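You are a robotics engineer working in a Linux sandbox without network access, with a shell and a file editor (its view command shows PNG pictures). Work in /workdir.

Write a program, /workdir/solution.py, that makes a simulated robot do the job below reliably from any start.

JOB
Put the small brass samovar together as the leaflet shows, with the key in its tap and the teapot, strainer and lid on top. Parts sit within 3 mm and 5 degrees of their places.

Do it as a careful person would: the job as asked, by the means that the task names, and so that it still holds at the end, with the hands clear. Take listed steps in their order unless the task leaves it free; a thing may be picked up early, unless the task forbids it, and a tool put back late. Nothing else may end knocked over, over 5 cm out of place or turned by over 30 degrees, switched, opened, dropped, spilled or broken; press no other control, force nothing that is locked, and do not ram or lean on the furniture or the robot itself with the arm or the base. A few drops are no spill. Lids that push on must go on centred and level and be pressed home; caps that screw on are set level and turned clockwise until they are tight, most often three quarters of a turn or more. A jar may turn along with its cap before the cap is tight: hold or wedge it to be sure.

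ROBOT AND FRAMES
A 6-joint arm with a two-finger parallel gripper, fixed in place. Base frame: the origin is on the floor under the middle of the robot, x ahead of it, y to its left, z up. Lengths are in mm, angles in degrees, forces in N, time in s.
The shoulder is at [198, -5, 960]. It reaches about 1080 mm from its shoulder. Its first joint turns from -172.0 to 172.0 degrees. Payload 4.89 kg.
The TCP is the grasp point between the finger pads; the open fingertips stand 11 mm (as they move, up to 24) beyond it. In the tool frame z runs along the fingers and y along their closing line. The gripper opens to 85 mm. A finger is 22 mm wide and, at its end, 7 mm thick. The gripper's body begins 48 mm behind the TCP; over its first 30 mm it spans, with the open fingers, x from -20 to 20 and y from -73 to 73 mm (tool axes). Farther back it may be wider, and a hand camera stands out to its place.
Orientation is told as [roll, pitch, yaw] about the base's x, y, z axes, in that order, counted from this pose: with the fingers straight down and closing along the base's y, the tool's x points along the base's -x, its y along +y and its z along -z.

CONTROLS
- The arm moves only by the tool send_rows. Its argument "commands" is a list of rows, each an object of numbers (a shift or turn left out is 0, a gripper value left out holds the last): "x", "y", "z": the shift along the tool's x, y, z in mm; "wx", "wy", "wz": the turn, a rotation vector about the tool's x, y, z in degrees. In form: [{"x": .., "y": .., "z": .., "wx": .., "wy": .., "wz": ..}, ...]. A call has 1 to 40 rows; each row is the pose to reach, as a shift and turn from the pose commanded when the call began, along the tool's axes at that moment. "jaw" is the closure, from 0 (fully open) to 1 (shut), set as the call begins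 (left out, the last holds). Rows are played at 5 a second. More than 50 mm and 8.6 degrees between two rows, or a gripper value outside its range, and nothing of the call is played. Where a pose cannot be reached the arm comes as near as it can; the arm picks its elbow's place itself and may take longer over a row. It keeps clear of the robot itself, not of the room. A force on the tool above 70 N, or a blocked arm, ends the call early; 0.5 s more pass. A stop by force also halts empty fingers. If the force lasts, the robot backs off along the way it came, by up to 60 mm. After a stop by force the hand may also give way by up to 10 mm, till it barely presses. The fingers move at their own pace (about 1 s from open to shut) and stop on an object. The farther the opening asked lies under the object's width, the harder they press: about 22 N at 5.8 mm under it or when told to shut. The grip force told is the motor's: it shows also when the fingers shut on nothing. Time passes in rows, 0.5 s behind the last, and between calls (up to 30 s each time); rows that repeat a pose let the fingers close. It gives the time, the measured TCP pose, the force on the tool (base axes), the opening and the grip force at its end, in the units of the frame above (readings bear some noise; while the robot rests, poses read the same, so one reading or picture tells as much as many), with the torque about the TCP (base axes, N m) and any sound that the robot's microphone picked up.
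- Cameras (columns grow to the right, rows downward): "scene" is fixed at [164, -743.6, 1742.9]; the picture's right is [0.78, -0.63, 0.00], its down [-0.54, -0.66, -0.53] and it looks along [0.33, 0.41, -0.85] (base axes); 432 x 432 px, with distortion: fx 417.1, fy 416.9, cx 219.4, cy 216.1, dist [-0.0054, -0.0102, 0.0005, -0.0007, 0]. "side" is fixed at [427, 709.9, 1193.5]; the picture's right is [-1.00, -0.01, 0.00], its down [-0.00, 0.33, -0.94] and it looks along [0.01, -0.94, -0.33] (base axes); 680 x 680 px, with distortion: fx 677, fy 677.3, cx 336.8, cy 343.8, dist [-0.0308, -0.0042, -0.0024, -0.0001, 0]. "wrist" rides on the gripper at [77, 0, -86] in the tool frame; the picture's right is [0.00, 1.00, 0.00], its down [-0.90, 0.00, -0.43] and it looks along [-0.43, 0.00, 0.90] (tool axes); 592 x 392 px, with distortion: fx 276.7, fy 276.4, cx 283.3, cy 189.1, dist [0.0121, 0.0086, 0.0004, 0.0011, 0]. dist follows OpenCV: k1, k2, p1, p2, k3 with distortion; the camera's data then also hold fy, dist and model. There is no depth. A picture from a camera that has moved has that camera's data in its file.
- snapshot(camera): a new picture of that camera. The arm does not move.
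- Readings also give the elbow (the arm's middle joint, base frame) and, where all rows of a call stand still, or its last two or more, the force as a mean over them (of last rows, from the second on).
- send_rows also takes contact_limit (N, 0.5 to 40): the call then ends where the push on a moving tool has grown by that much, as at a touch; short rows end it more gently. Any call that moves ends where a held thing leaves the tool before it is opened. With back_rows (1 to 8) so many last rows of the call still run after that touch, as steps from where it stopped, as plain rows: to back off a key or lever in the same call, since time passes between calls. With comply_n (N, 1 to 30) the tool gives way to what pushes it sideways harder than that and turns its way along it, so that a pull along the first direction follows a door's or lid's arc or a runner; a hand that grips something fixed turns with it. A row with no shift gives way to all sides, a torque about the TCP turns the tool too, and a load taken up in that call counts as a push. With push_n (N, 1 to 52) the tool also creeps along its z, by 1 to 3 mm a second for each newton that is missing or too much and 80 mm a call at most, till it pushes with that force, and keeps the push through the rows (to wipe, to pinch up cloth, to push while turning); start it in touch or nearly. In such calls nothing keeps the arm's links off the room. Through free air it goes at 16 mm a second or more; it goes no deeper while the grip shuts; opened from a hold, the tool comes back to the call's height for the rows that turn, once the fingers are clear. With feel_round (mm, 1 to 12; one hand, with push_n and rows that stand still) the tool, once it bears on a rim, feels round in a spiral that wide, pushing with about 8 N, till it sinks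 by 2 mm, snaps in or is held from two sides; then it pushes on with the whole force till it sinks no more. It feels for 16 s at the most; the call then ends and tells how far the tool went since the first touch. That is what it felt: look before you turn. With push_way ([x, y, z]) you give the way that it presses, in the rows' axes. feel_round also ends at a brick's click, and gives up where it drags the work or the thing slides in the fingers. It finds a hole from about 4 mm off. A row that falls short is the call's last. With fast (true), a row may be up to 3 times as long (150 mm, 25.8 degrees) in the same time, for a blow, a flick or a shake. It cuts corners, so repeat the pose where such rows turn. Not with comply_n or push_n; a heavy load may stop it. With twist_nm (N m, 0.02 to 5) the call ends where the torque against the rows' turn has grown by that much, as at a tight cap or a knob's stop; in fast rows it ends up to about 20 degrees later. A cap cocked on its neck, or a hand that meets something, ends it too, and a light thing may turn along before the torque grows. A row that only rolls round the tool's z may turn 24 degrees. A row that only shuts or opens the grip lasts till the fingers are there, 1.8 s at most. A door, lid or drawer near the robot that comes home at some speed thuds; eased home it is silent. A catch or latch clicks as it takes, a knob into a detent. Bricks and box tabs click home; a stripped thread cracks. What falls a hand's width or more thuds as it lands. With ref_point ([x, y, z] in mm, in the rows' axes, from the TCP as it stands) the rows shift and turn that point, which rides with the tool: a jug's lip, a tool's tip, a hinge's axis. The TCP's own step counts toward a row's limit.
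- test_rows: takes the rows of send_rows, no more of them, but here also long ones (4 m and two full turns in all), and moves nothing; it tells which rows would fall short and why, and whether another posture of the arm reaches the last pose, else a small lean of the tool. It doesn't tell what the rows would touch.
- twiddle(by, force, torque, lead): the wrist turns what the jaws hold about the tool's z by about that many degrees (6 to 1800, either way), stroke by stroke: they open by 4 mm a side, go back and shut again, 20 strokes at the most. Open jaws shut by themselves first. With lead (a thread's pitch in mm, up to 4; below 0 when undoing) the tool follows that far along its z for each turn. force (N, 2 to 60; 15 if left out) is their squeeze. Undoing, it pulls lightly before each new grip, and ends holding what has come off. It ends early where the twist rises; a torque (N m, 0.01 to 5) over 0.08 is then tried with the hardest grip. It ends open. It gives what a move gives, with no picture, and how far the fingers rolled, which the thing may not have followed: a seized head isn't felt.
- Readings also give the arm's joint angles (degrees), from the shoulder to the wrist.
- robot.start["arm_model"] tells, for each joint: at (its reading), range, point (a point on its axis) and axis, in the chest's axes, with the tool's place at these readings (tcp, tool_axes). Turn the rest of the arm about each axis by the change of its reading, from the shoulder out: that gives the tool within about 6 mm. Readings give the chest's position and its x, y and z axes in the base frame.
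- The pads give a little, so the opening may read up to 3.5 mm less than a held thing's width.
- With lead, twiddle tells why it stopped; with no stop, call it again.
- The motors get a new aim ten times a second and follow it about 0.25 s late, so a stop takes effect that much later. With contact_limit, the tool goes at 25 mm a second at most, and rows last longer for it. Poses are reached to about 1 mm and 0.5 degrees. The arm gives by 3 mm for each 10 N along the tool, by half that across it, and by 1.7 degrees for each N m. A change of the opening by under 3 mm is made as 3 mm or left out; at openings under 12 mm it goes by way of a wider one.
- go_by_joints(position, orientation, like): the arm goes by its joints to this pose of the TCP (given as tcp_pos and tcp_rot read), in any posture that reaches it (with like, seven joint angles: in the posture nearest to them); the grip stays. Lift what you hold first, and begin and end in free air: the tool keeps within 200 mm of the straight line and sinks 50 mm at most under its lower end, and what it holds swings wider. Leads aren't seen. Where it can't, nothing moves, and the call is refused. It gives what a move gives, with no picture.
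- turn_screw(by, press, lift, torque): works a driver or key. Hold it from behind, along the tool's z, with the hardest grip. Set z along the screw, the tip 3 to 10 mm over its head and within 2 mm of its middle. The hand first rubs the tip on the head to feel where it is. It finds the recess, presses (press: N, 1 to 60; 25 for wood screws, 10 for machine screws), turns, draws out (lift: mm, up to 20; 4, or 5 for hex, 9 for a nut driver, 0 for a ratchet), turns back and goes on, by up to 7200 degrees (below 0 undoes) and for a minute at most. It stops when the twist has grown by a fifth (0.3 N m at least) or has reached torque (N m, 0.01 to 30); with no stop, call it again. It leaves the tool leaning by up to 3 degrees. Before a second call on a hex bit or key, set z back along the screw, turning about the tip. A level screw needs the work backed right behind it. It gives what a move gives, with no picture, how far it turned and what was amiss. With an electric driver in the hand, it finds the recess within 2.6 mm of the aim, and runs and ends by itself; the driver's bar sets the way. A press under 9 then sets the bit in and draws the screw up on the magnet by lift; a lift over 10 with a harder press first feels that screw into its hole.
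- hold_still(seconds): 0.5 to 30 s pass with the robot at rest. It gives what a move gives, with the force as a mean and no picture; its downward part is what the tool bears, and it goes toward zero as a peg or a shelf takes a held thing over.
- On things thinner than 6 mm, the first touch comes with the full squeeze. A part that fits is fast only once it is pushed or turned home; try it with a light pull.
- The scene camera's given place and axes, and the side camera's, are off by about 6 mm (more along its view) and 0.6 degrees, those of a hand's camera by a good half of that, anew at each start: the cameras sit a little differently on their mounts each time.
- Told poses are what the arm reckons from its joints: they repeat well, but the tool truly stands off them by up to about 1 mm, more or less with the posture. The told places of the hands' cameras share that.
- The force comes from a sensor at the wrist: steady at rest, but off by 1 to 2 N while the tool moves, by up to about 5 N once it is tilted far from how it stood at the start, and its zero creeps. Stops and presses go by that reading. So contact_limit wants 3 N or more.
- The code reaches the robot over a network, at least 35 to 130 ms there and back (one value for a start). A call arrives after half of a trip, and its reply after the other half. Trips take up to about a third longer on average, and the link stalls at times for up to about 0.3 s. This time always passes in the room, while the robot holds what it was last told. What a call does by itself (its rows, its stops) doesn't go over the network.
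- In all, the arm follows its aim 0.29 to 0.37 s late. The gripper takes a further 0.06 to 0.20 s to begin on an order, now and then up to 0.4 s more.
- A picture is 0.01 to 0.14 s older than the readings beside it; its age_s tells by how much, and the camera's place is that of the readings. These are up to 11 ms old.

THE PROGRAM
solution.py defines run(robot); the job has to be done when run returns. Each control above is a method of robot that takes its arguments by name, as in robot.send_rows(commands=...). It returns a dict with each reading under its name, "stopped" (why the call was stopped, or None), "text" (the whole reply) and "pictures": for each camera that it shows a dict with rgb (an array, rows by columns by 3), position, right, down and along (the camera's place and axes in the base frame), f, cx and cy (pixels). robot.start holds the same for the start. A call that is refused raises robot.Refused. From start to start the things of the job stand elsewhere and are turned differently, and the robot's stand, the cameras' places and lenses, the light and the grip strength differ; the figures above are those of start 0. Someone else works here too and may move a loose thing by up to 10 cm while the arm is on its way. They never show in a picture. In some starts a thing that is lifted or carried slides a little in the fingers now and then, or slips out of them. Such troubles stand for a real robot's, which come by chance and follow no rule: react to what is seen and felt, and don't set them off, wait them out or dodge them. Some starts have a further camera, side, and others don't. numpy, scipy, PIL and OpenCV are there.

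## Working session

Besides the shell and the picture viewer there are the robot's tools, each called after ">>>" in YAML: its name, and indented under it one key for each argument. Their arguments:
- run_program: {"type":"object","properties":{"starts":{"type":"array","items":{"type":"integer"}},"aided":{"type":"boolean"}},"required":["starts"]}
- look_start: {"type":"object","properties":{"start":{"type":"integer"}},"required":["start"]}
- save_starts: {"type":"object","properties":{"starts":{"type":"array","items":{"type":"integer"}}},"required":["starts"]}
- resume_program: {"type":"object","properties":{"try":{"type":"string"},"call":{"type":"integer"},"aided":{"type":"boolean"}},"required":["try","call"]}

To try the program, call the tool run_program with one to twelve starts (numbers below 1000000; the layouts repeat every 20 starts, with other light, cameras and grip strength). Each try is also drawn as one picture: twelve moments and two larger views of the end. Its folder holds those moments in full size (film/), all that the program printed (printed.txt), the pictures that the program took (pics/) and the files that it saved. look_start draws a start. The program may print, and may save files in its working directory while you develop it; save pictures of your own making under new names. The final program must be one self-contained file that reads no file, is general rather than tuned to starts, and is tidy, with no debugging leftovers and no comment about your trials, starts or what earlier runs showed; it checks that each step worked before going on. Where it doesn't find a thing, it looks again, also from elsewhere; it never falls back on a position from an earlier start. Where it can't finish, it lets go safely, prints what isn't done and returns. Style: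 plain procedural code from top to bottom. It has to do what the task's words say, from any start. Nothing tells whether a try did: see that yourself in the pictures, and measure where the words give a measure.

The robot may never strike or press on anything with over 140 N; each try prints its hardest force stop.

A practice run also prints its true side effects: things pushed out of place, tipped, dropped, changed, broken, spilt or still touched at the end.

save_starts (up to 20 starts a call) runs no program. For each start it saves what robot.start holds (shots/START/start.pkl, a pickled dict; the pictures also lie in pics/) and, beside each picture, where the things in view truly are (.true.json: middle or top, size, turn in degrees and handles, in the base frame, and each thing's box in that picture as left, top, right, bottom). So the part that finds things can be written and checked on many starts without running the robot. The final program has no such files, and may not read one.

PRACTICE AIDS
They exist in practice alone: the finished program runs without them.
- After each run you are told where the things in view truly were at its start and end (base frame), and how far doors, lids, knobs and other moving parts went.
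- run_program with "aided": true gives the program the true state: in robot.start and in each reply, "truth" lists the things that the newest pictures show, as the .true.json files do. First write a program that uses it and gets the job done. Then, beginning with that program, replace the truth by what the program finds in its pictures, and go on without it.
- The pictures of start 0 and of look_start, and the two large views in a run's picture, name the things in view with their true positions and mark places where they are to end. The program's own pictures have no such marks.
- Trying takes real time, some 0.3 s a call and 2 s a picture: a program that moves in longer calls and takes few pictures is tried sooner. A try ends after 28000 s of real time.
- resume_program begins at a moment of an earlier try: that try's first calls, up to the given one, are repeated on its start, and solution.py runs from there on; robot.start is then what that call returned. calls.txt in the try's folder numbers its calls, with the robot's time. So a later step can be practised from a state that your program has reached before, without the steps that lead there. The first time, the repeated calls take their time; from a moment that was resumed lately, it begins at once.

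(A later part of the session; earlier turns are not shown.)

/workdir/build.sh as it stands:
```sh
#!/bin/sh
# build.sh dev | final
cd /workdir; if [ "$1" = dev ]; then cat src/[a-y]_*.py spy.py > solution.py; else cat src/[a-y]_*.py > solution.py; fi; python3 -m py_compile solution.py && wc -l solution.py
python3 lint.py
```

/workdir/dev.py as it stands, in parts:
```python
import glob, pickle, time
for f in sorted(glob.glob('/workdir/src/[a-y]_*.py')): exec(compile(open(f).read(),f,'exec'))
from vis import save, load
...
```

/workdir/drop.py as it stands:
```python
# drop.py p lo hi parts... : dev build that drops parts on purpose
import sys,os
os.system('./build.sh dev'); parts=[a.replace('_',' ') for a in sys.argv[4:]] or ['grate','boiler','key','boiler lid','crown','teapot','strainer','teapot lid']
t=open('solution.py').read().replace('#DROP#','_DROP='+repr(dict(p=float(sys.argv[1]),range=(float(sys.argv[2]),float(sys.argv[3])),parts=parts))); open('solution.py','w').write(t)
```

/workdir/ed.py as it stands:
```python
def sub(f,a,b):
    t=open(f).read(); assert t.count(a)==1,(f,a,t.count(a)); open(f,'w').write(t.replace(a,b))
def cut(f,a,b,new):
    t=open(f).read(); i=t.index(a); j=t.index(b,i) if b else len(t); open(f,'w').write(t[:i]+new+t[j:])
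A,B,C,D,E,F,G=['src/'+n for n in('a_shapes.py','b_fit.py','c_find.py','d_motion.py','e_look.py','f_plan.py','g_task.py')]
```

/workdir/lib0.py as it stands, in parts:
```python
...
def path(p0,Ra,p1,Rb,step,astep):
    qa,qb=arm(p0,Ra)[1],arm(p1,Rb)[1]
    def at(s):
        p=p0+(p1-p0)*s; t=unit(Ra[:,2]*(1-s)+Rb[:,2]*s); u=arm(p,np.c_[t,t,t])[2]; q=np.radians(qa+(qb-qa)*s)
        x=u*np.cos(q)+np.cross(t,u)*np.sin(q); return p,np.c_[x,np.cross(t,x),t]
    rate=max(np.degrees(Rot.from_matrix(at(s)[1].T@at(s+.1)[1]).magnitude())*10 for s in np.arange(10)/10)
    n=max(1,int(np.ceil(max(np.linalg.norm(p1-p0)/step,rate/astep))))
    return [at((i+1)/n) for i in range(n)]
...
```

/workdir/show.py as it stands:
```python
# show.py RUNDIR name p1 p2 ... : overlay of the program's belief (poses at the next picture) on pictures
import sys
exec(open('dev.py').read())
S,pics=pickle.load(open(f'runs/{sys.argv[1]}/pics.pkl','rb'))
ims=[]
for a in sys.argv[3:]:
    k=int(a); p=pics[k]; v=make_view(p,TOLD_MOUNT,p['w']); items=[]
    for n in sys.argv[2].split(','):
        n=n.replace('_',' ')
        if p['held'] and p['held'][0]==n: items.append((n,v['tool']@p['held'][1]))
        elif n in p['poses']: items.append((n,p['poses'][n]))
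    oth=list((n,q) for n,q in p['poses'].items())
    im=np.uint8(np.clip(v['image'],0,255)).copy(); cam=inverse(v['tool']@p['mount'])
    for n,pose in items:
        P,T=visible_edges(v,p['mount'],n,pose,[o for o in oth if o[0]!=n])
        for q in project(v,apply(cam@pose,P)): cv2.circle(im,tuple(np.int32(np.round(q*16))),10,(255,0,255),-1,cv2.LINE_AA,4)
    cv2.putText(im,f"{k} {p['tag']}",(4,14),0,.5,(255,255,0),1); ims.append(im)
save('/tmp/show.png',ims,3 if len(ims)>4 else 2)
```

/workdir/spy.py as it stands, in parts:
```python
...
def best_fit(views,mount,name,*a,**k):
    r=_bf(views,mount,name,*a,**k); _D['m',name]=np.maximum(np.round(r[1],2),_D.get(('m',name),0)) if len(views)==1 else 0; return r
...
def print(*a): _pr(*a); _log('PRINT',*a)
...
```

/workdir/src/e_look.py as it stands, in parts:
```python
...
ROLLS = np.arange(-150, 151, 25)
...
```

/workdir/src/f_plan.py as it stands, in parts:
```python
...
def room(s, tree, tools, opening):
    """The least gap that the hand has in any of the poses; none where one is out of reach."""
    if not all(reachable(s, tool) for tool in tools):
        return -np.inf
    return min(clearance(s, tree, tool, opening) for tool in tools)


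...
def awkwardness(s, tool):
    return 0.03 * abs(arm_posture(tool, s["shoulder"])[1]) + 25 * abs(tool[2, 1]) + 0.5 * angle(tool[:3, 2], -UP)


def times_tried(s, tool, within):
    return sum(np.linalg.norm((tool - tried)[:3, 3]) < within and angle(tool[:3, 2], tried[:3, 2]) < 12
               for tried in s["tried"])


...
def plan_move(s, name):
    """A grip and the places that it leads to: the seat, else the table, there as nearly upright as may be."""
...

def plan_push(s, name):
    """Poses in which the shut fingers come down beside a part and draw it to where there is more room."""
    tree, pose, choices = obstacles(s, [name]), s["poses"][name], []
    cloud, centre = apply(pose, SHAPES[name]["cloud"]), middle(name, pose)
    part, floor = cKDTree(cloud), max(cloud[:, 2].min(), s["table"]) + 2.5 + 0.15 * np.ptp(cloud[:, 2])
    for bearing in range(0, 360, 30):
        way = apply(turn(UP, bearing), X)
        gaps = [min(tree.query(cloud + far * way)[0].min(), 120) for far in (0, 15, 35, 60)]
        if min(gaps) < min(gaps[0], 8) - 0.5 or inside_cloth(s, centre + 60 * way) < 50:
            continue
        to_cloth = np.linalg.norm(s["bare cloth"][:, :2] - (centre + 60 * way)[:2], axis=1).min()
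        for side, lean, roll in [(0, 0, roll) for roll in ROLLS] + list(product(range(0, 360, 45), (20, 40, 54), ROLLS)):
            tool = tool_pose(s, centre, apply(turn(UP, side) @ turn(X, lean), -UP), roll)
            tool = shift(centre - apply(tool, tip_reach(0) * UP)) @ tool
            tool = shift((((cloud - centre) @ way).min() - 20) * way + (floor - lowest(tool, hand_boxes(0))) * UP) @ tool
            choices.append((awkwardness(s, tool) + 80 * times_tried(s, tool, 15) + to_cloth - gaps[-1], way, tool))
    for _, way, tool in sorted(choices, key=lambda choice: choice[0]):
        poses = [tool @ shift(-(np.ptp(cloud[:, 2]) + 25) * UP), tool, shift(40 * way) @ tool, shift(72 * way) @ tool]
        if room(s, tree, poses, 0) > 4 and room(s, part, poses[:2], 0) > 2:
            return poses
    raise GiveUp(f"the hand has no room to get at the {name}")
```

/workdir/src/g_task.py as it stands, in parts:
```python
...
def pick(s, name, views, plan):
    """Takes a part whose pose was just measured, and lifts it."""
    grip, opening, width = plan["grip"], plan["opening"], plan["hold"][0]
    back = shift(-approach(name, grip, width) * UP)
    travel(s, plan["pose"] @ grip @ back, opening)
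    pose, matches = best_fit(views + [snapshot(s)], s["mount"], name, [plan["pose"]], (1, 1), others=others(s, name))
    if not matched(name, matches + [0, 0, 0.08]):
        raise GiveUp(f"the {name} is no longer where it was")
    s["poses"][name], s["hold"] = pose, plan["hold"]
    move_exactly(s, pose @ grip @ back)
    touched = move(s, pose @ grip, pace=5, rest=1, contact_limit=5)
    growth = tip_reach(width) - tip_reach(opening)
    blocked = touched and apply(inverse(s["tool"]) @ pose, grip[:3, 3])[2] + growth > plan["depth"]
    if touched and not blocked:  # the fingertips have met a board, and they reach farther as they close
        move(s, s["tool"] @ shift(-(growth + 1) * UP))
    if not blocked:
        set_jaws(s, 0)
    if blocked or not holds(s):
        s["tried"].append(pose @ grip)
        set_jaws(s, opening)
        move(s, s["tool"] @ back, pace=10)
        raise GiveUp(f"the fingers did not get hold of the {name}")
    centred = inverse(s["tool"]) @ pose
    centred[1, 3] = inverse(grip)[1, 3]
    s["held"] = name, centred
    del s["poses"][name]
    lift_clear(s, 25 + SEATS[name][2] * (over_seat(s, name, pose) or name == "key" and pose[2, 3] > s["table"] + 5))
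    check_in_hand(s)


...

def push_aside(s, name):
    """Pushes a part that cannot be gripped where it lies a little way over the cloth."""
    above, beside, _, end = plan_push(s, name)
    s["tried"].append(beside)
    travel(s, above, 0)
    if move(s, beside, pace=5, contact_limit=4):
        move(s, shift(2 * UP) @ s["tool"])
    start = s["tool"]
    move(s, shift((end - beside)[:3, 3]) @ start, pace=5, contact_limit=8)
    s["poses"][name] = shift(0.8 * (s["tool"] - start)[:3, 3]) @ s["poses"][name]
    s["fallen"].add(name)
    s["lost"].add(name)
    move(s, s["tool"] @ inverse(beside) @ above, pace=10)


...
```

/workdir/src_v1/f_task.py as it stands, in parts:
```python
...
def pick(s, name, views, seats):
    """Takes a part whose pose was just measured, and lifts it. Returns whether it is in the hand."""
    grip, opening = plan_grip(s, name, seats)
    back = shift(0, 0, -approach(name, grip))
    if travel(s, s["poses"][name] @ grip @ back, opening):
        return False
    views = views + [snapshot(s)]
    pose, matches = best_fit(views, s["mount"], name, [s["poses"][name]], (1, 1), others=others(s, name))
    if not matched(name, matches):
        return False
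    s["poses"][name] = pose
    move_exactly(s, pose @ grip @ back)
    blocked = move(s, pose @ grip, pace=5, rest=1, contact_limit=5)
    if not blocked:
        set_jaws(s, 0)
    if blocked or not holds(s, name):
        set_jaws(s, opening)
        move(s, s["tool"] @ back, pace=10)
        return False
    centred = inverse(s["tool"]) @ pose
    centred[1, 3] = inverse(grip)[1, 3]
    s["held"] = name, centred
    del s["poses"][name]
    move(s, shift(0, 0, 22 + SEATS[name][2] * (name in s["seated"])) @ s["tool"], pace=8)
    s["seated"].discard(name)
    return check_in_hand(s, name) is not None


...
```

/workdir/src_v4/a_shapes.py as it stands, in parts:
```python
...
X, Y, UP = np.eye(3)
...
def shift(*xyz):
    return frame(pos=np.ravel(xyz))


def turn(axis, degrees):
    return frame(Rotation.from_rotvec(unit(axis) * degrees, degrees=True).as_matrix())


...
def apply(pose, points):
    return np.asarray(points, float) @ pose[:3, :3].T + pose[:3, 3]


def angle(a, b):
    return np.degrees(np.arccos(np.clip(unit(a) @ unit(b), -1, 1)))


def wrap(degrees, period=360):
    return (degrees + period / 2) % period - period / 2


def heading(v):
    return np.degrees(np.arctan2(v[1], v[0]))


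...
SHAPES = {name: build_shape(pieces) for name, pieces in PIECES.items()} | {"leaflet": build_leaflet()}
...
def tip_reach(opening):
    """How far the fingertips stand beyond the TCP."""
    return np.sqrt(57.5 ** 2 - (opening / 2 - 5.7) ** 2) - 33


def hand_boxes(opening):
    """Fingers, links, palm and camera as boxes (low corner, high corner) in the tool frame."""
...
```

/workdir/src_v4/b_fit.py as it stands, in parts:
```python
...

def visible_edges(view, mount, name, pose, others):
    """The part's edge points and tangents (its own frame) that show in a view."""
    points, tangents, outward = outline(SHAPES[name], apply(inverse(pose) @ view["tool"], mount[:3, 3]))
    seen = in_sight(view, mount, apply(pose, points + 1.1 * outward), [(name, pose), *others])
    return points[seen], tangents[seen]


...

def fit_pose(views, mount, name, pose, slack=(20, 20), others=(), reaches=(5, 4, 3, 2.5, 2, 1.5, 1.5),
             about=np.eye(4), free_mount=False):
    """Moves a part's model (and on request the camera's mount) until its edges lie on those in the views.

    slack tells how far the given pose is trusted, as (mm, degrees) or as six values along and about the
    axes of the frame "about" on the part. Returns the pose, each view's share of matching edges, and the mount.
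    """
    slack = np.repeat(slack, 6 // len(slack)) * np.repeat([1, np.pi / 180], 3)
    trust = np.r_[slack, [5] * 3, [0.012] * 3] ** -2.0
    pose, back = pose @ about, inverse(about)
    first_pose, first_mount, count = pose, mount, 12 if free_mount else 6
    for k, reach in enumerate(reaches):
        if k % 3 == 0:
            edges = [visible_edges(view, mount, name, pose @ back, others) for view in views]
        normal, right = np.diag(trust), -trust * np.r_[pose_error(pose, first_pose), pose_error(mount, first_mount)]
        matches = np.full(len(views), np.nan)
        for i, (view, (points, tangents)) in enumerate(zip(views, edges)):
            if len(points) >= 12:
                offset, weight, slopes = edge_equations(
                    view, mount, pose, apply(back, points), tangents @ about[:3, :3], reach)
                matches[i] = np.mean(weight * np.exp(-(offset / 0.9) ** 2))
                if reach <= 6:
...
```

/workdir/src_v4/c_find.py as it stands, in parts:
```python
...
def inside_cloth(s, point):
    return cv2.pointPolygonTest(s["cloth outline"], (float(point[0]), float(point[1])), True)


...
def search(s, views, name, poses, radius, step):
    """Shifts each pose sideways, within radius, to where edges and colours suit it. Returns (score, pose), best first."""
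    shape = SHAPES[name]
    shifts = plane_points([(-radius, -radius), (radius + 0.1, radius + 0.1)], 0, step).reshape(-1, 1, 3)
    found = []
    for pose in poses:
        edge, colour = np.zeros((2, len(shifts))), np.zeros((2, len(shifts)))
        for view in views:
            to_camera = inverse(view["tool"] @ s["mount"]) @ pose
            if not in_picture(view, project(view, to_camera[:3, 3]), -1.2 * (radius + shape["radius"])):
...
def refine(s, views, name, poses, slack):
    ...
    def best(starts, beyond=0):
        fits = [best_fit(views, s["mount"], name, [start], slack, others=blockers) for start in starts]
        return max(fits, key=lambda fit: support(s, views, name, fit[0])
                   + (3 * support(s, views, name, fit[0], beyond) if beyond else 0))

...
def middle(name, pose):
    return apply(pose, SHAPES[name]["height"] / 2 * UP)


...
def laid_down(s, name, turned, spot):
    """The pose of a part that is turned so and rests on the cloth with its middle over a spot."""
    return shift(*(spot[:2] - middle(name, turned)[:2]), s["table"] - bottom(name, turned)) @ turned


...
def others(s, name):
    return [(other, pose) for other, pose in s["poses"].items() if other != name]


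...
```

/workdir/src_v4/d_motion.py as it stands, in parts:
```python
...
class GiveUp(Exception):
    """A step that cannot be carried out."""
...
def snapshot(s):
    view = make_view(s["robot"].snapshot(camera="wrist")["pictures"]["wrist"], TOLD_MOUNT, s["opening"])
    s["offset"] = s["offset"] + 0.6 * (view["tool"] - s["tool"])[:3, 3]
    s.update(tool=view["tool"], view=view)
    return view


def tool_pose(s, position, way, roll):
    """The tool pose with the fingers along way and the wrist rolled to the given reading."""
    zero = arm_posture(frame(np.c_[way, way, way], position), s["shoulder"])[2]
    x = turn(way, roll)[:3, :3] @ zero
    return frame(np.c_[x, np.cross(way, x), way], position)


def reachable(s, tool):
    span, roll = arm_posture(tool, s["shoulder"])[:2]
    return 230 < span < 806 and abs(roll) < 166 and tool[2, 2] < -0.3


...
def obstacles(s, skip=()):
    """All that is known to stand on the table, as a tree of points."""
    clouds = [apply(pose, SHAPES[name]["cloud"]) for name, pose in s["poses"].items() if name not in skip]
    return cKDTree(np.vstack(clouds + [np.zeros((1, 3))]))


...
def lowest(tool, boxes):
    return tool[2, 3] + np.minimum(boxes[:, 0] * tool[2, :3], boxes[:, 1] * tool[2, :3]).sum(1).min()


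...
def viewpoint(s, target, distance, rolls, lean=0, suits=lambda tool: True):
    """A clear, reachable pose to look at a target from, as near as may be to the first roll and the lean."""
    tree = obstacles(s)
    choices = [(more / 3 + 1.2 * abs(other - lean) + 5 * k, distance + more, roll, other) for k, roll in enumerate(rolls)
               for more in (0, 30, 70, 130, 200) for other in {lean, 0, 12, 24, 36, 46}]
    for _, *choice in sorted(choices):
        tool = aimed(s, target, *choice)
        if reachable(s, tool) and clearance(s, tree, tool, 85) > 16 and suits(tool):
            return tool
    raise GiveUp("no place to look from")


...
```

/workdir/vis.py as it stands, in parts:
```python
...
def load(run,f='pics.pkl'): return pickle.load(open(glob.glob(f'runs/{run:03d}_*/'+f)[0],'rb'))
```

View /tmp/s19.png

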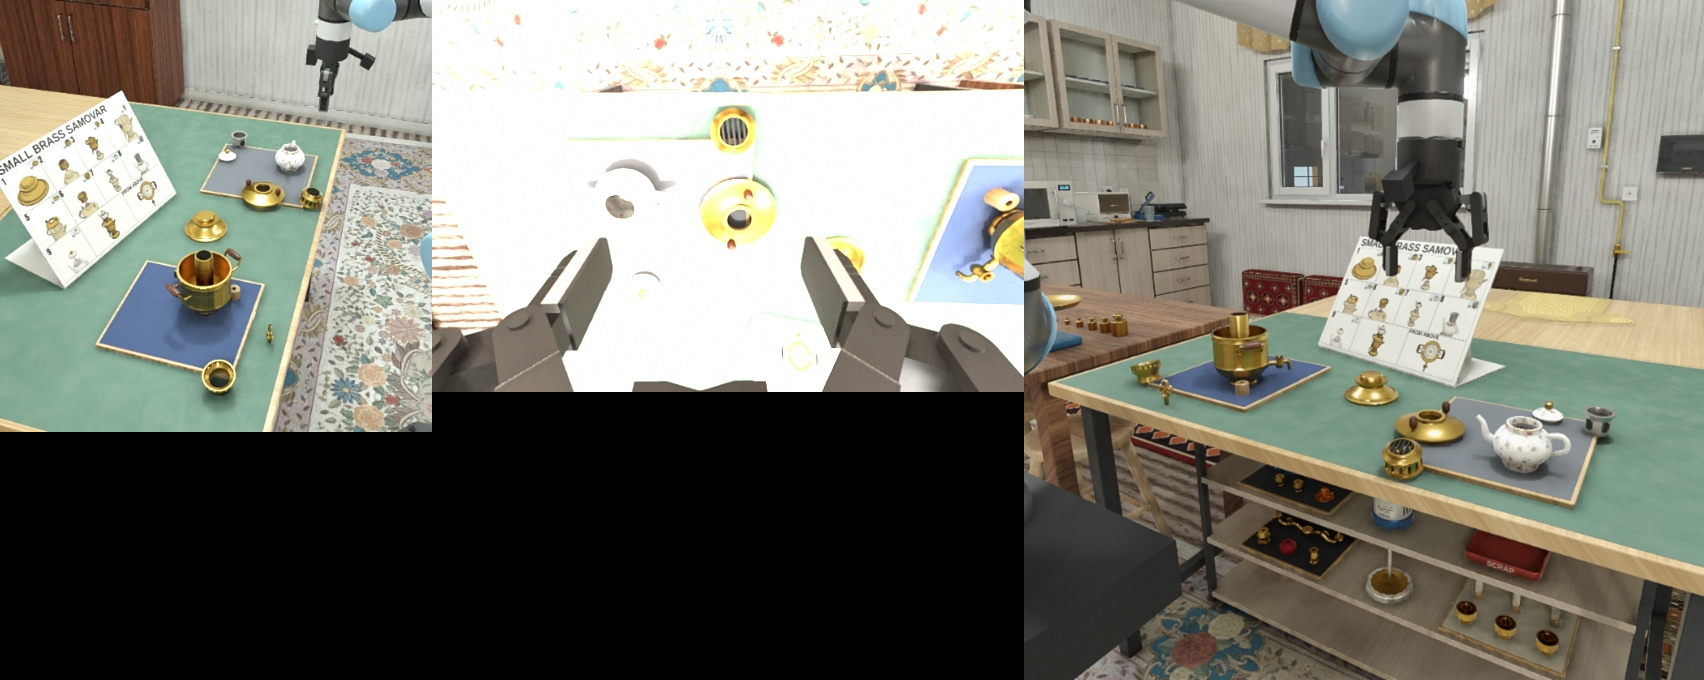

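```bash
cd /workdir && export OMP_NUM_THREADS=1 OPENBLAS_NUM_THREADS=1 && python3 - <<'EOF'
import sys; sys.path.insert(0,'/workdir')
from ed import *
sub(G,'''        push_aside(s, name)
        return
''','''        push_aside(s, name)
        raise GiveUp(f"the {name} lay where it could not be gripped")
''')
EOF
cat > t29.py <<'EOF'
import sys,copy
exec(open('dev.py').read())
from multiprocessing import Pool
ST=pickle.load(open('runs/027_start184/states.pkl','rb'))
S=ST[206][1]; name='key'
def one(k):
    s=copy.deepcopy(S); s['doubted']=set(); rng=np.random.default_rng(k)
    foot=s['poses']['foot'][:3,3]
    if k:
        for _ in range(100):
            spot=foot+apply(turn(UP,rng.uniform(0,360)),X)*rng.uniform(60,110)
            pose=laid_down(s,name,turn(UP,rng.uniform(0,360))@turn(X,100),spot)
            if obstacles(s,[name]).query(apply(pose,SHAPES[name]['cloud']))[0].min()>2: break
        s['poses'][name]=pose
    t0=time.time(); txt=f"r {np.linalg.norm((middle(name,s['poses'][name])-foot)[:2]):.0f} bearing-tap {wrap(heading(middle(name,s['poses'][name])-foot)-s['tap heading']):.0f} gap {obstacles(s,[name]).query(apply(s['poses'][name],SHAPES[name]['cloud']))[0].min():.0f}"
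    for step in range(4):
        plan=plan_move(s,name)
        if plan: txt+=f" GRIP direct {plan['direct']} c{plan['cost']:.0f}"; break
        try: P=plan_push(s,name)
        except GiveUp: txt+=" NONE"; break
        s['poses'][name]=shift(.8*(P[3]-P[1])[:3,3])@s['poses'][name]; txt+=f" NUDGE lean {angle(P[1][:3,2],-UP):.0f}"
    print(txt,f"{time.time()-t0:.0f}s",flush=True)
Pool(2).map(one,range(14),1)
EOF
timeout 570 python3 t29.py
```

```text
r 108 bearing-tap 54 gap 36 GRIP direct False c191 6s
r 75 bearing-tap -36 gap 7 NUDGE lean 40 GRIP direct True c221 18s
r 80 bearing-tap -89 gap 14 GRIP direct True c204 2s
r 86 bearing-tap -150 gap 22 GRIP direct True c212 3s
r 100 bearing-tap 160 gap 24 GRIP direct False c185 10s
r 62 bearing-tap 1 gap 2 NONE 51s
r 77 bearing-tap 64 gap 4 GRIP direct False c240 13s
r 105 bearing-tap 95 gap 32 GRIP direct True c193 2s
r 109 bearing-tap -12 gap 43 GRIP direct True c226 2s
r 96 bearing-tap 150 gap 25 GRIP direct False c243 5s
r 85 bearing-tap -84 gap 21 GRIP direct False c233 7s
r 86 bearing-tap -76 gap 19 NUDGE lean 40 GRIP direct True c201 17s
r 107 bearing-tap -40 gap 39 NUDGE lean 20 GRIP direct True c203 8s
r 103 bearing-tap -179 gap 35 GRIP direct True c215 3s
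```

```bash
cd /workdir && export OMP_NUM_THREADS=1 OPENBLAS_NUM_THREADS=1 && python3 - <<'EOF'
import sys; sys.path.insert(0,'/workdir')
from ed import *
cut(F,'def plan_push',None,'''def plan_push(s, name):
    """Poses in which the shut fingers come down beside a part and draw it to where there is more room."""
    tree, pose, choices = obstacles(s, [name]), s["poses"][name], []
    cloud, centre = apply(pose, SHAPES[name]["cloud"]), middle(name, pose)
    part, floor = cKDTree(cloud), max(cloud[:, 2].min(), s["table"]) + 2.5 + 0.15 * np.ptp(cloud[:, 2])
    tools = [tool_pose(s, centre, apply(turn(UP, side) @ turn(X, lean), -UP), roll) @ shift(-tip_reach(0) * UP)
             for lean in (0, 20, 40, 54) for side in range(0, 360 if lean else 1, 45) for roll in ROLLS]
    tools = [shift((floor - lowest(tool, hand_boxes(0))) * UP) @ tool for tool in tools if reachable(s, tool)]
    for bearing in range(0, 360, 30):
        way, across = turn(UP, bearing)[:3, :2].T
        gaps = [min(tree.query(cloud + far * way)[0].min(), 120) for far in (0, 15, 35, 60)]
        if min(gaps) < min(gaps[0], 8) - 0.5 or inside_cloth(s, centre + 60 * way) < 50:
            continue
        to_cloth = np.linalg.norm(s["bare cloth"][:, :2] - (centre + 60 * way)[:2], axis=1).min()
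        for tool, aside in product(tools, (0, -9, 9)):
            tool = shift((((cloud - centre) @ way).min() - 20) * way + aside * across) @ tool
            cost = awkwardness(s, tool) + 80 * times_tried(s, tool, 15) + 4 * abs(aside) + to_cloth - gaps[-1]
            choices.append((cost, way, tool))
    for _, way, tool in sorted(choices, key=lambda choice: choice[0]):
        poses = [tool @ shift(-(np.ptp(cloud[:, 2]) + 25) * UP), tool, shift(40 * way) @ tool, shift(72 * way) @ tool]
        if all(room(s, tree, [pose], 0) > 4 for pose in poses) and room(s, part, poses[:2], 0) > 2:
            return poses
    raise GiveUp(f"the hand has no room to get at the {name}")
''')
EOF
sed -i 's/range(14),1/[0,1,2,3,5,6,7,8,9,10,11,12,13,14,15,16,17,18,19,20],1/' t29.py; timeout 570 python3 t29.py
```

```text
r 108 bearing-tap 54 gap 36 GRIP direct False c191 6s
r 75 bearing-tap -36 gap 7 NUDGE lean 40 GRIP direct True c221 12s
r 80 bearing-tap -89 gap 14 GRIP direct True c204 2s
r 100 bearing-tap 160 gap 24 GRIP direct False c185 10s
r 62 bearing-tap 1 gap 2 NONE 42s
r 77 bearing-tap 64 gap 4 GRIP direct False c240 13s
r 105 bearing-tap 95 gap 32 GRIP direct True c193 2s
r 109 bearing-tap -12 gap 43 GRIP direct True c226 2s
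r 96 bearing-tap 150 gap 25 GRIP direct False c243 6s
r 86 bearing-tap -76 gap 19 NUDGE lean 40 GRIP direct True c201 11s
r 85 bearing-tap -84 gap 21 GRIP direct False c233 7s
r 103 bearing-tap -179 gap 35 GRIP direct True c215 3s
r 107 bearing-tap -40 gap 39 NUDGE lean 20 GRIP direct True c203 8s
r 78 bearing-tap 169 gap 8 GRIP direct False c276 11s
r 101 bearing-tap 119 gap 28 GRIP direct False c207 11s
r 82 bearing-tap 74 gap 14 GRIP direct False c295 6s
r 96 bearing-tap 14 gap 26 GRIP direct False c208 9s
r 106 bearing-tap 21 gap 34 GRIP direct False c192 8s
r 71 bearing-tap 3 gap 6 NUDGE lean 40 GRIP direct True c205 34s
r 83 bearing-tap -29 gap 10 NUDGE lean 40 GRIP direct False c191 14s
```

```bash
cd /workdir && export OMP_NUM_THREADS=1 OPENBLAS_NUM_THREADS=1 && cat > t30.py <<'EOF'
import sys,copy
exec(open('dev.py').read())
ST=pickle.load(open('runs/027_start184/states.pkl','rb'))
s=ST[206][1]; name='key'
print(np.round(s['poses']['key'],2),np.round(s['poses']['foot'][:3,3]),s['tap heading'])
tree, pose = obstacles(s, [name]), s["poses"][name]
cloud, centre = apply(pose, SHAPES[name]["cloud"]), middle(name, pose)
part, floor = cKDTree(cloud), max(cloud[:, 2].min(), s["table"]) + 2.5 + 0.15 * np.ptp(cloud[:, 2])
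tools = [tool_pose(s, centre, apply(turn(UP, side) @ turn(X, lean), -UP), roll) @ shift(-tip_reach(0) * UP)
         for lean in (0, 20, 40, 54) for side in range(0, 360 if lean else 1, 45) for roll in ROLLS]
tools = [shift((floor - lowest(tool, hand_boxes(0))) * UP) @ tool for tool in tools if reachable(s, tool)]
for bearing in range(0, 360, 30):
    way, across = turn(UP, bearing)[:3, :2].T
    gaps = [min(tree.query(cloud + far * way)[0].min(), 120) for far in (0, 15, 35, 60)]
    print(bearing,np.round(gaps,1),inside_cloth(s, centre + 60 * way))
    if min(gaps) < min(gaps[0], 8) - 0.5: continue
    R=[]
    for tool, aside in product(tools, (0, -9, 9)):
        tool = shift((((cloud - centre) @ way).min() - 20) * way + aside * across) @ tool
        poses = [tool @ shift(-(np.ptp(cloud[:, 2]) + 25) * UP), tool, shift(40 * way) @ tool, shift(72 * way) @ tool]
        g=[room(s, tree, [p], 0) for p in poses]; R.append((min(g),np.round(g,1),aside,round(angle(tool[:3,2],-UP))))
    print('   ',sorted(R,key=lambda r:-r[0])[:2])
EOF
python3 t30.py
```

```text
[[ 6.5000e-01 -2.2000e-01 -7.3000e-01  5.4324e+02]
 [-7.0000e-01  2.0000e-01 -6.8000e-01 -1.8730e+02]
 [ 3.0000e-01  9.5000e-01 -2.0000e-02  7.4793e+02]
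 [ 0.0000e+00  0.0000e+00  0.0000e+00  1.0000e+00]] [ 567. -251.  740.] 130
0 [1.8 1.3 0.5 0.9] 165.2425537109375
30 [1.8 0.8 1.2 5.4] 157.20404052734375
60 [ 1.8  3.5 12.5 30.1] 135.2425537109375
    [(np.float64(-4.2967793030542225), array([19. , -4.3, -4.3, -4.3]), 0, 54), (np.float64(-4.2967793030542225), array([19. , -4.3, -4.3, -4.3]), 9, 54)]
90 [ 1.8  8.  24.1 40.4] 105.2425537109375
    [(np.float64(-2.0803867329607044), array([13.8,  2.3, -2.1, -0.5]), 9, 40), (np.float64(-3.7389082533309193), array([16.6, -3.4, -3.7, -3.4]), -9, 40)]
120 [ 1.8 11.4 30.5 54.9] 75.2425537109375
    [(np.float64(-4.2967793030542225), array([ 6.5, -4.3, -4.3, -4.3]), -9, 54), (np.float64(-4.2967793030542225), array([ 6.4, -4.3, -4.3, -4.3]), -9, 54)]
150 [ 1.8 11.7 31.2 56.1] 53.281036376953125
    [(np.float64(-1.6865318187279854), array([20.8, -1.7,  6.8,  6.8]), -9, 54), (np.float64(-2.218431291454415), array([10.3, -2.2,  4. ,  3.6]), -9, 40)]
180 [ 1.8  9.5 26.4 49.2] 45.2425537109375
    [(np.float64(3.4337397293684018), array([31.7,  3.4,  7.9,  9.8]), -9, 54), (np.float64(2.1693960985817613), array([20. ,  2.2,  6.8,  3.2]), -9, 54)]
210 [ 1.8  4.7 14.9 27.7] 53.281036376953125
    [(np.float64(2.310052839570062), array([22.2,  7.9,  8.5,  2.3]), -9, 54), (np.float64(-0.9175090573046347), array([18.6,  3. ,  2. , -0.9]), -9, 54)]
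240 [1.8 0.8 0.4 1.1] 75.2425537109375
270 [1.8 0.7 0.5 0.6] 105.2425537109375
300 [1.8 0.4 0.9 1.1] 135.2425537109375
330 [1.8 0.6 0.9 1.3] 157.20404052734375
```

```bash
cd /workdir && python3 - <<'EOF'
import sys; sys.path.insert(0,'/workdir')
from ed import *
sub(F,'inside_cloth(s, centre + 60 * way) < 50','inside_cloth(s, centre + 60 * way) < 40')
sub(F,'if all(room(s, tree, [pose], 0) > 4 for pose in poses)','if all(room(s, tree, [step], 0) > 2.5 for step in poses)')
sub(B,'def visible_edges(view, mount, name, pose, others):','def visible_edges(view, mount, name, pose, blockers):')
sub(B,'[(name, pose), *others])','[(name, pose), *blockers])')
sub(B,'slack=(20, 20), others=(), reaches','slack=(20, 20), blockers=(), reaches')
sub(B,'pose @ back, others) for','pose @ back, blockers) for')
sub(C,'slack, others=blockers)','slack, blockers=blockers)')
sub(G,'''    pose, matches = best_fit(views + [snapshot(s)], s["mount"], name, [plan["pose"]], (1, 1), others=others(s, name))
''','''    views = views + [snapshot(s)]
    pose, matches = best_fit(views, s["mount"], name, [plan["pose"]], (1, 1), blockers=others(s, name))
''')
sub(C,'''"""Shifts each pose sideways, within radius, to where edges and colours suit it. Returns (score, pose), best first."""''','''"""Shifts each pose, within radius, to where edges and colours suit it. Returns (score, pose), best first."""''')
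sub(D,'''    choices = [(more / 3 + 1.2 * abs(other - lean) + 5 * k, distance + more, roll, other) for k, roll in enumerate(rolls)
               for more in (0, 30, 70, 130, 200) for other in {lean, 0, 12, 24, 36, 46}]''','''    choices = [(more / 3 + 1.2 * abs(other - lean) + 5 * k, distance + more, roll, other)
               for k, roll in enumerate(rolls) for more in (0, 30, 70, 130, 200)
               for other in {lean, 0, 12, 24, 36, 46}]''')
EOF
grep -n "others=" src/*.py spy.py show.py; ./build.sh final; python3 drop.py 0.5 0.35 1.0
```

```text
1659 solution.py
dups [] unused []
unused local let_go {None}
long []
1764 solution.py
dups [] unused []
unused local let_go {None}
long []
```

>>> run_program:
  starts: [180,184,190]
  aided: true

```text
start 180: the program ran to its end; ended at 1012 s after 453 calls; force stops 6, the hardest at 113 N; side effects: none; picture: runs/028_start180/film.png
truly, at the start (base frame, mm): samovar foot middle [617.0, -257.0, 763.0], turned 7.0 degrees; fire grate middle [409.0, -433.0, 763.0], turned 145.0 degrees; samovar boiler middle [444.0, 132.0, 819.0], turned -72.0 degrees; tap key middle [444.0, -68.0, 774.0], turned 157.0 degrees; boiler lid middle [550.0, -427.0, 768.0], turned -80.0 degrees; teapot crown middle [572.0, -100.0, 767.0], turned 168.0 degrees; small rose teapot middle [468.0, -654.0, 781.0], turned 97.0 degrees; tea strainer middle [556.0, -640.0, 767.0], turned -91.0 degrees; small rose teapot lid middle [646.0, -700.0, 761.0], turned -42.0 degrees; blue felt board middle [534.0, 16.0, 755.0], turned -98.0 degrees
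truly, at the end (base frame, mm): samovar foot middle [617.0, -269.0, 763.0], turned 7.0 degrees; fire grate middle [617.0, -269.0, 793.0], turned 121.0 degrees; samovar boiler middle [708.0, -5.0, 798.0], turned 144.0 degrees; tap key middle [710.0, 47.0, 777.0], turned 12.0 degrees; boiler lid middle [739.0, -39.0, 825.0], turned 66.0 degrees; teapot crown middle [458.0, -54.0, 767.0], turned -107.0 degrees; small rose teapot middle [710.0, 165.0, 772.0], turned 180.0 degrees; tea strainer middle [556.0, -640.0, 767.0], turned -91.0 degrees; small rose teapot lid middle [646.0, -700.0, 761.0], turned -42.0 degrees; samovar leaflet middle [841.0, -263.0, 873.0], turned -98.0 degrees; blue felt board middle [453.0, 70.0, 755.0], turned -99.0 degrees
Trying again: the grate slipped from its hold.
Trying again: the key slipped from its hold.
Trying again: the boiler lid slipped from its hold.
Trying again: the teapot slipped from its hold.
Trying again: the arm did not get along its way (stopped in row 5: the force on the tool passed its limit at 70 N (the readings are from after the stop); the commanded pose is now the measured one).
Trying again: the grate was not found.
Trying again: the arm did not get along its way (fell short).
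Trying again: the arm did not get along its way (fell short).
Trying again: the arm did not get along its way (stopped in row 1: the force on the tool passed its limit at 80 N (the readings are from after the stop); the commanded pose is now the measured one).
Trying again: the arm did not get along its way (fell short).
Trying again: the arm did not get along its way (stopped in row 2: the force on the tool passed its limit at 94 N (the readings are from after the stop); the commanded pose is now the measured one).
Trying again: the arm did not get along its way (fell short).
Trying again: the arm did not get along its way (stopped in row 2: the force on the tool passed its limit at 101 N (the readings are from after the stop); the commanded pose is now the measured one).
Trying again: the arm did not get along its way (fell short).
Trying again: the arm did not get along its way (stopped in row 2: the force on the tool passed its limit at 101 N (the readings are from after the stop); the commanded pose is now the measured one).
Trying again: the arm did not get along its way (fell short).
Trying again: the arm did not get along its way (stopped in row 2: the force on the tool passed its limit at 113 N (the readings are from after the stop); the commanded pose is now the measured one).
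Stopped: the grate could not be put on. Not put on: grate, boiler, key, boiler lid, crown, teapot, strainer, teapot lid.

start 184: the program ran to its end; ended at 1188 s after 495 calls; force stops 0; side effects: none; picture: runs/028_start184/film.png
truly, at the start (base frame, mm): samovar foot middle [566.0, -251.0, 763.0], turned 22.0 degrees; fire grate middle [470.0, -477.0, 766.0], turned -98.0 degrees; samovar boiler middle [631.0, 49.0, 819.0], turned -78.0 degrees; tap key middle [573.0, -133.0, 765.0], turned 78.0 degrees; boiler lid middle [628.0, -461.0, 768.0], turned 117.0 degrees; teapot crown middle [485.0, 34.0, 767.0], turned 18.0 degrees; small rose teapot middle [524.0, -617.0, 781.0], turned -90.0 degrees; tea strainer middle [611.0, -690.0, 767.0], turned -132.0 degrees; small rose teapot lid middle [704.0, -678.0, 765.0], turned -147.0 degrees; grey felt board middle [595.0, -574.0, 744.0], turned -90.0 degrees
truly, at the end (base frame, mm): samovar foot middle [566.0, -251.0, 763.0], turned 22.0 degrees; fire grate middle [566.0, -252.0, 793.0], turned 155.0 degrees; samovar boiler middle [549.0, -232.0, 872.0], turned -140.0 degrees; tap key middle [515.0, -192.0, 852.0], turned 39.0 degrees; boiler lid middle [566.0, -252.0, 919.0], turned -140.0 degrees; teapot crown middle [566.0, -251.0, 945.0], turned -30.0 degrees; small rose teapot middle [567.0, -250.0, 986.0], turned -140.0 degrees; tea strainer middle [567.0, -252.0, 1002.0], turned -116.0 degrees; small rose teapot lid middle [566.0, -251.0, 1029.0], turned -126.0 degrees
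Trying again: the grate slipped from its hold.
Trying again: the boiler slipped from its hold.
Trying again: the crown slipped from its hold.
Trying again: the teapot slipped from its hold.
The samovar is put together.

start 190: the program ran to its end; ended at 832 s after 396 calls; force stops 0; side effects: none; picture: runs/028_start190/film.png
truly, at the start (base frame, mm): samovar foot middle [733.0, -220.0, 763.0], turned 55.0 degrees; fire grate middle [651.0, -425.0, 766.0], turned 123.0 degrees; samovar boiler middle [734.0, -1.0, 819.0], turned -22.0 degrees; tap key middle [595.0, -95.0, 774.0], turned -29.0 degrees; boiler lid middle [762.0, -477.0, 768.0], turned -90.0 degrees; teapot crown middle [577.0, 157.0, 765.0], turned 1.0 degrees; small rose teapot middle [632.0, -581.0, 781.0], turned -90.0 degrees; tea strainer middle [718.0, -623.0, 767.0], turned -90.0 degrees; small rose teapot lid middle [812.0, -696.0, 756.0], turned -13.0 degrees
truly, at the end (base frame, mm): samovar foot middle [733.0, -220.0, 763.0], turned 55.0 degrees; fire grate middle [732.0, -220.0, 793.0], turned 152.0 degrees; samovar boiler middle [708.0, -210.0, 872.0], turned -110.0 degrees; tap key middle [658.0, -192.0, 852.0], turned 70.0 degrees; boiler lid middle [733.0, -219.0, 919.0], turned -110.0 degrees; teapot crown middle [733.0, -219.0, 945.0], turned -156.0 degrees; small rose teapot middle [734.0, -218.0, 986.0], turned -110.0 degrees; tea strainer middle [733.0, -220.0, 1002.0], turned -76.0 degrees; small rose teapot lid middle [733.0, -219.0, 1029.0], turned 3.0 degrees
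Trying again: the grate slipped from its hold.
Trying again: the boiler has shifted in the hand.
Trying again: the boiler lid slipped from its hold.
The samovar is put together.
```

```bash
cd /workdir && grep -n "" runs/028_start180/log.txt | sed -n '/FORCED teapot/,$p' | cut -c1-200 | head -60; ls runs/028_start180/film
```

```text
00_0s.png
01_31s.png
02_90s.png
03_136s.png
04_174s.png
05_219s.png
06_275s.png
07_385s.png
08_484s.png
09_638s.png
10_816s.png
11_1012s.png
```

View /workdir/runs/028_start180/film.png

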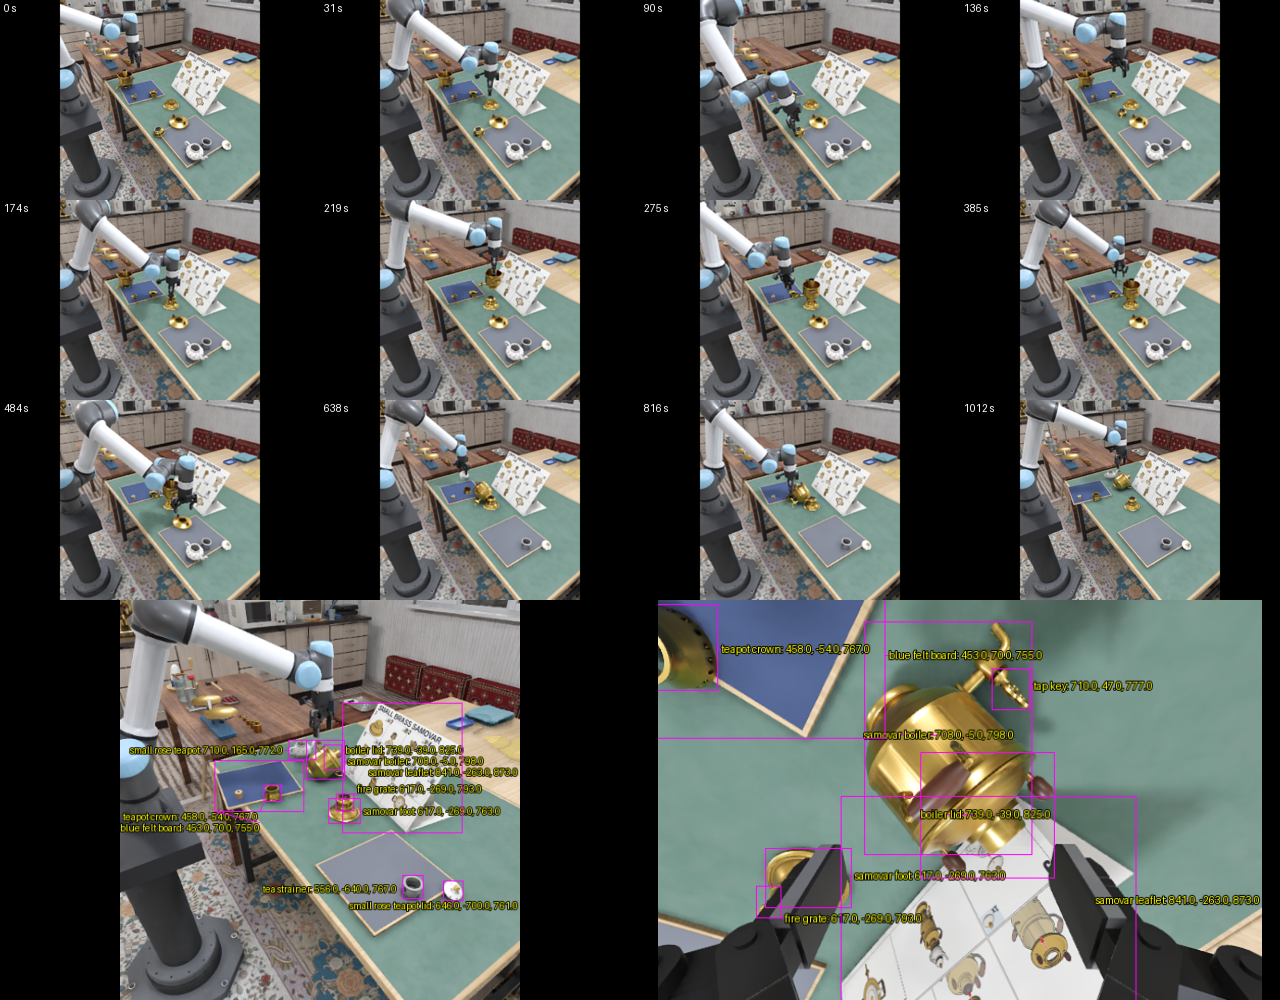

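```bash
cd /workdir && sed -n '/round crown/,$p' runs/028_start180/log.txt | cut -c1-210 | head -50; sed -n '268,300p' runs/028_start180/calls.txt | cut -c1-200
```

```text
[246 p73 541s] round crown
[250 p75 549s] locate crown [0.72 0.74] err[ 0.1 -0.8 -0.2] tilt 0.1/0 dyaw -0.0
[250 p75 549s] plan_move lean 0 pick 0 direct True cost 4 w 59 depth 20.0 open 73
[259 p77 562s] check_in_hand w 57.6 [0.6] change [ 0.4 -0.  -0.6 -0.1 -0.1 -0. ] err[-0.3 -0.9 -0.2] tilt 0.1/0 dyaw 0.0
[259 p77 562s] way crown (572,-101,34) (546,-136,34) (546,-136,232) (616,-257,232)
[261 p78 570s] check_in_hand w 57.6 [0.55] change [ 0.3 -0.  -0.6 -0.  -0.3  0. ] err[-0.6 -0.2  0.6] tilt 0.4/1 dyaw 0.0
[261 p78 570s] remeasure ok boiler lid [0.69] n [207]
[263 p79 572s] check_in_hand w 57.6 [0.54] change [-0.  -0.  -0.   0.1 -0.   0. ] err[0.2 0.2 1.3] tilt 0.4/0 dyaw 0.0
[270 p79 584s]    STOP stopped in row 7: the force on the tool changed   [-1.5, 0.6, 0.5]
[271 p79 585s] lower short 1.1 force [-1.2  0.1  2.8]
[273 p79 589s] round crown
[277 p81 594s] locate crown [0.69 0.67] seat [1.  0.  0.2 0. ] err[-0.6 -0.9 -0.3] tilt 0.2/0 dyaw 0.0
[277 p81 594s] remeasure ok boiler lid [0.56 0.48] n [144, 137]
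[277 p81 594s] remeasure ok boiler [0.62 0.53] n [378, 372]
[277 p81 594s] round teapot
[281 p83 601s] locate teapot [0.7  0.73] err[ 0.1 -0.4 -0.7] tilt 0.3/0 dyaw -0.1
[281 p83 601s] plan_move lean 0 pick 0 direct True cost 25 w 79 depth 18.0 open 85
[290 p85 618s] check_in_hand w 79.6 [0.62] change [ 0.3  0.  -0.5 -0.2 -0.2  0.2] err[-0.4  0.3 -0.3] tilt 0.3/0 dyaw -0.4
[290 p85 618s] way teapot (467,-652,34) (470,-550,34) (547,-430,34) (547,-430,253) (647,-257,253)
[292 p85 630s] PRINT Trying again: the teapot slipped from its hold.
[292 p85 630s] way teapot (647,-257,253) (644,188,105) (644,188,35)
[294 p85 636s]    STOP stopped in row 2: the force on the tool changed   [0.0, 0.1, 2.3]
[295 p85 637s]    STOP stopped in row 3: the force on the tool changed   [-0.2, 0.4, 1.2]
[296 p85 638s]    STOP stopped in row 3: the force on the tool changed   [-0.2, 0.6, 0.7]
[297 p85 640s]    STOP stopped in row 3: the force on the tool changed   [0.1, 0.7, 0.3]
[297 p85 640s] lower short 43.3 force [-0.2  0.2  0.2]
[299 p85 644s] put_down tool [644. 187. 878.]
[299 p85 644s] round teapot
[303 p87 649s] locate teapot [0.77 0.74] err[-0.8 -0.3 -0.2] tilt 0.5/0 dyaw -0.3
[303 p87 649s] plan_move lean 0 pick 0 direct True cost 16 w 79 depth 18.0 open 85
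[312 p89 672s] check_in_hand w 75.6 [0.67] change [-0.5 -0.1  0.2 -0.1 -0.3 -0.1] err[-0.6 -1.3 -0.4] tilt 0.2/0 dyaw -0.3
[312 p89 672s] way teapot (638,188,25) (638,188,34) (547,-82,34) (547,-82,253) (617,-204,253)
[314 p90 680s] check_in_hand w 75.6 [0.63] change [-0.1 -0.  -0.  -0.  -0.1 -0.1] err[-0.2 -1.4 -0. ] tilt 0.3/0 dyaw 0.3
[314 p90 680s] remeasure MOVED crown [0.11] n [160]
[314 p90 680s] way teapot (617,-203,253) (519,-101,70) (707,164,70) (707,164,35)
[316 p91 686s] check_in_hand w 75.6 [0.62] change [-0.   0.   1.7  0.1  0.   0.2] err[ 0.1 -0.8  0.2] tilt 0.4/1 dyaw 0.0
[320 p91 695s] lower short 0.8 force [-0.7  0.6  1.6]
[322 p91 699s] put_down tool [708. 164. 836.]
[363 p111 761s]    STOP stopped in row 5: the force on the tool passed i  [-0.3, 1.4, 2.0]
[363 p111 761s] PRINT Trying again: the arm did not get along its way (stopped in row 5: the force on the tool passed its limit at 70 N (the readings are from after the stop); the commanded pose is now the meas
[363 p111 761s] round grate
[380 p119 783s] survey 
[409 p133 872s] survey 
[421 p139 930s] PRINT Trying again: the grate was not found.
[421 p139 930s] round grate
[434 p145 975s] PRINT Trying again: the arm did not get along its way (fell short).
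[434 p145 975s] round grate
[435 p145 976s] PRINT Trying again: the arm did not get along its way (fell short).
[435 p145 976s] round grate
[436 p145 976s]    STOP stopped in row 1: the force on the tool passed i  [-0.3, -0.3, -0.3]
268 579.5 s send_rows
269 581.6 s send_rows
270 583.5 s send_rows
271 585.2 s send_rows
272 586.5 s send_rows
273 588.7 s send_rows
274 590.0 s send_rows
275 590.0 s snapshot
276 593.8 s send_rows
277 593.9 s snapshot
278 597.5 s send_rows
279 597.6 s snapshot
280 601.4 s send_rows
281 601.5 s snapshot
282 605.5 s send_rows
283 605.6 s snapshot
284 607.0 s send_rows
285 608.3 s send_rows
286 609.6 s send_rows
287 613.6 s send_rows
288 615.7 s send_rows
289 617.5 s send_rows
290 617.5 s snapshot
291 628.9 s send_rows
292 630.0 s send_rows
293 635.0 s send_rows
294 636.1 s send_rows
295 637.2 s send_rows
296 638.3 s send_rows
297 639.5 s send_rows
298 641.0 s send_rows
299 643.7 s send_rows
300 645.0 s send_rows
```

```bash
cd /workdir && for d in runs/02[2-8]_start*; do awk -v d=$(basename $d) '/ round /{p=$5 $6} p=="teapot" && /check_in_hand/{s=s" "$6"/"$11} p=="teapot" && /PRINT/{s=s" !"} END{print d, s}' $d/log.txt; done | cut -c1-150; grep -h "plan_move" runs/028_start180/log.txt | tail -3
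```

```text
022_start0 
022_start14  75.9/-0.1 73.5/0. ! 75.9/-0.3 75.9/0. 75.9/-0.
022_start15 
022_start16 
023_start0  79.6/0.2 79.6/0. 79.6/0.
023_start15  75.6/-0.9 75.6/0.1 75.6/-0.
023_start16  75.5/-0.1 76.0/5.4 76.0/-0.
023_start18 
023_start3  75.9/-0.5 75.9/0.2 75.9/0.
023_start39  75.5/-0.4 75.5/-0. 75.5/0.
024_start160 
024_start161 
024_start162 
024_start163 
024_start164 
024_start165 
024_start166 
024_start167 
024_start168 
024_start169 
025_start160  79.6/-0. 79.6/0. 79.6/0.
025_start161  75.7/-0.5 75.7/0.3 75.7/0.
025_start162  76.0/-0.2 76.0/5.1 76.0/0.5
025_start163  75.6/0.1 75.6/0.1 75.6/-0.
025_start164  ! 75.8/-0.5 75.8/-0. 75.8/0.
025_start165  75.6/-0.5 76.0/-0. 76.0/-0. 76.0/-0. 76.0/0.9 76.0/0.8 76.0/0.1 76.0/0. 76.0/0.1 76.0/0. 76.0/0. 76.0/0. 76.0/0. 76.0/0.2 76.0/-0. 76.0/
025_start166  75.9/-0.5 75.9/-0. 75.9/0.1
025_start167  75.6/-0.5 75.6/0. 75.6/0.1
025_start168  75.5/0.1 75.8/0. 75.8/0.2
025_start169  76.0/-0.1 76.0/-0. 76.0/-0.
026_start170  75.6/0.1 75.6/-0. 75.6/-0.1
026_start171  75.9/-0.2 75.9/-0.2 75.9/0.
026_start172  75.6/0.2 75.6/-0. 75.6/-0.1
026_start173  75.5/-0. 76.2/0. 76.2/0.
026_start174  75.6/0. 75.6/-0. 75.6/0.
026_start175  76.0/0.1 76.0/0.2 76.0/0.
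026_start176  75.6/0.4 75.6/-0.1 75.6/-0.1
026_start177  75.5/-0.2 75.5/-0.1 75.5/0.
026_start178  75.6/-0.1 75.6/-0. 75.6/-0.1
026_start179  75.7/0.1 75.7/-0.1 75.7/0.
027_start180  79.6/-0.1 79.6/-0. 79.6/-0.
027_start181  75.7/0. ! 75.7/-0. 75.7/-0. 75.7/-0.
027_start182 
027_start184 
027_start186  76.0/-0.3 ! 75.6/-0.3 75.6/-0.1 75.6/-0.1 ! ! ! ! ! !
027_start188  75.6/0. ! 76.0/-0.5 76.0/-0.1 76.0/-0.1
027_start190  76.0/0. ! 75.6/0.1 75.6/0.1 75.6/0.
027_start193  75.6/0. ! 76.0/-0.1 76.0/-0.1 76.0/-0.1
028_start180  79.6/0. ! 75.6/0.2 75.6/-0. 75.6/1.7 !
028_start184  75.6/0.2 ! 49.6/0. 49.2/0.4 79.6/-0.4 79.6/-0. 79.6/0.1
028_start190  76.0/0.1 76.0/6.2 76.0/0.
[250 p75 549s] plan_move lean 0 pick 0 direct True cost 4 w 59 depth 20.0 open 73
[281 p83 601s] plan_move lean 0 pick 0 direct True cost 25 w 79 depth 18.0 open 85
[303 p87 649s] plan_move lean 0 pick 0 direct True cost 16 w 79 depth 18.0 open 85
```

```bash
cd /workdir && export OMP_NUM_THREADS=1 && python3 show.py 028_start180 teapot 84 85 88 89 && ls runs/028_start180/pics | sed -n '165,185p'
```

```text
298_wrist.json
298_wrist.png
311_wrist.json
311_wrist.png
313_wrist.json
313_wrist.png
315_wrist.json
315_wrist.png
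317_wrist.json
317_wrist.png
320_wrist.json
320_wrist.png
327_wrist.json
327_wrist.png
339_wrist.json
339_wrist.png
341_wrist.json
341_wrist.png
343_wrist.json
343_wrist.png
350_wrist.json
```

```bash
cd /workdir && cat > solution.py <<'EOF'
def run(robot):
    st = robot.start
    print({k: st[k] for k in ("time", "tcp_pos", "tcp_rot", "grip_width", "grasp_force", "wrist_force", "ft_torque", "stopped")})
    print(st["text"][:900])
    for cam in ("wrist", "scene"):
        r = robot.snapshot(camera=cam)
        print([(t["name"], t["centre"], t.get("tilt")) for t in r.get("truth", [])])
EOF
```

```text
(no output)
```

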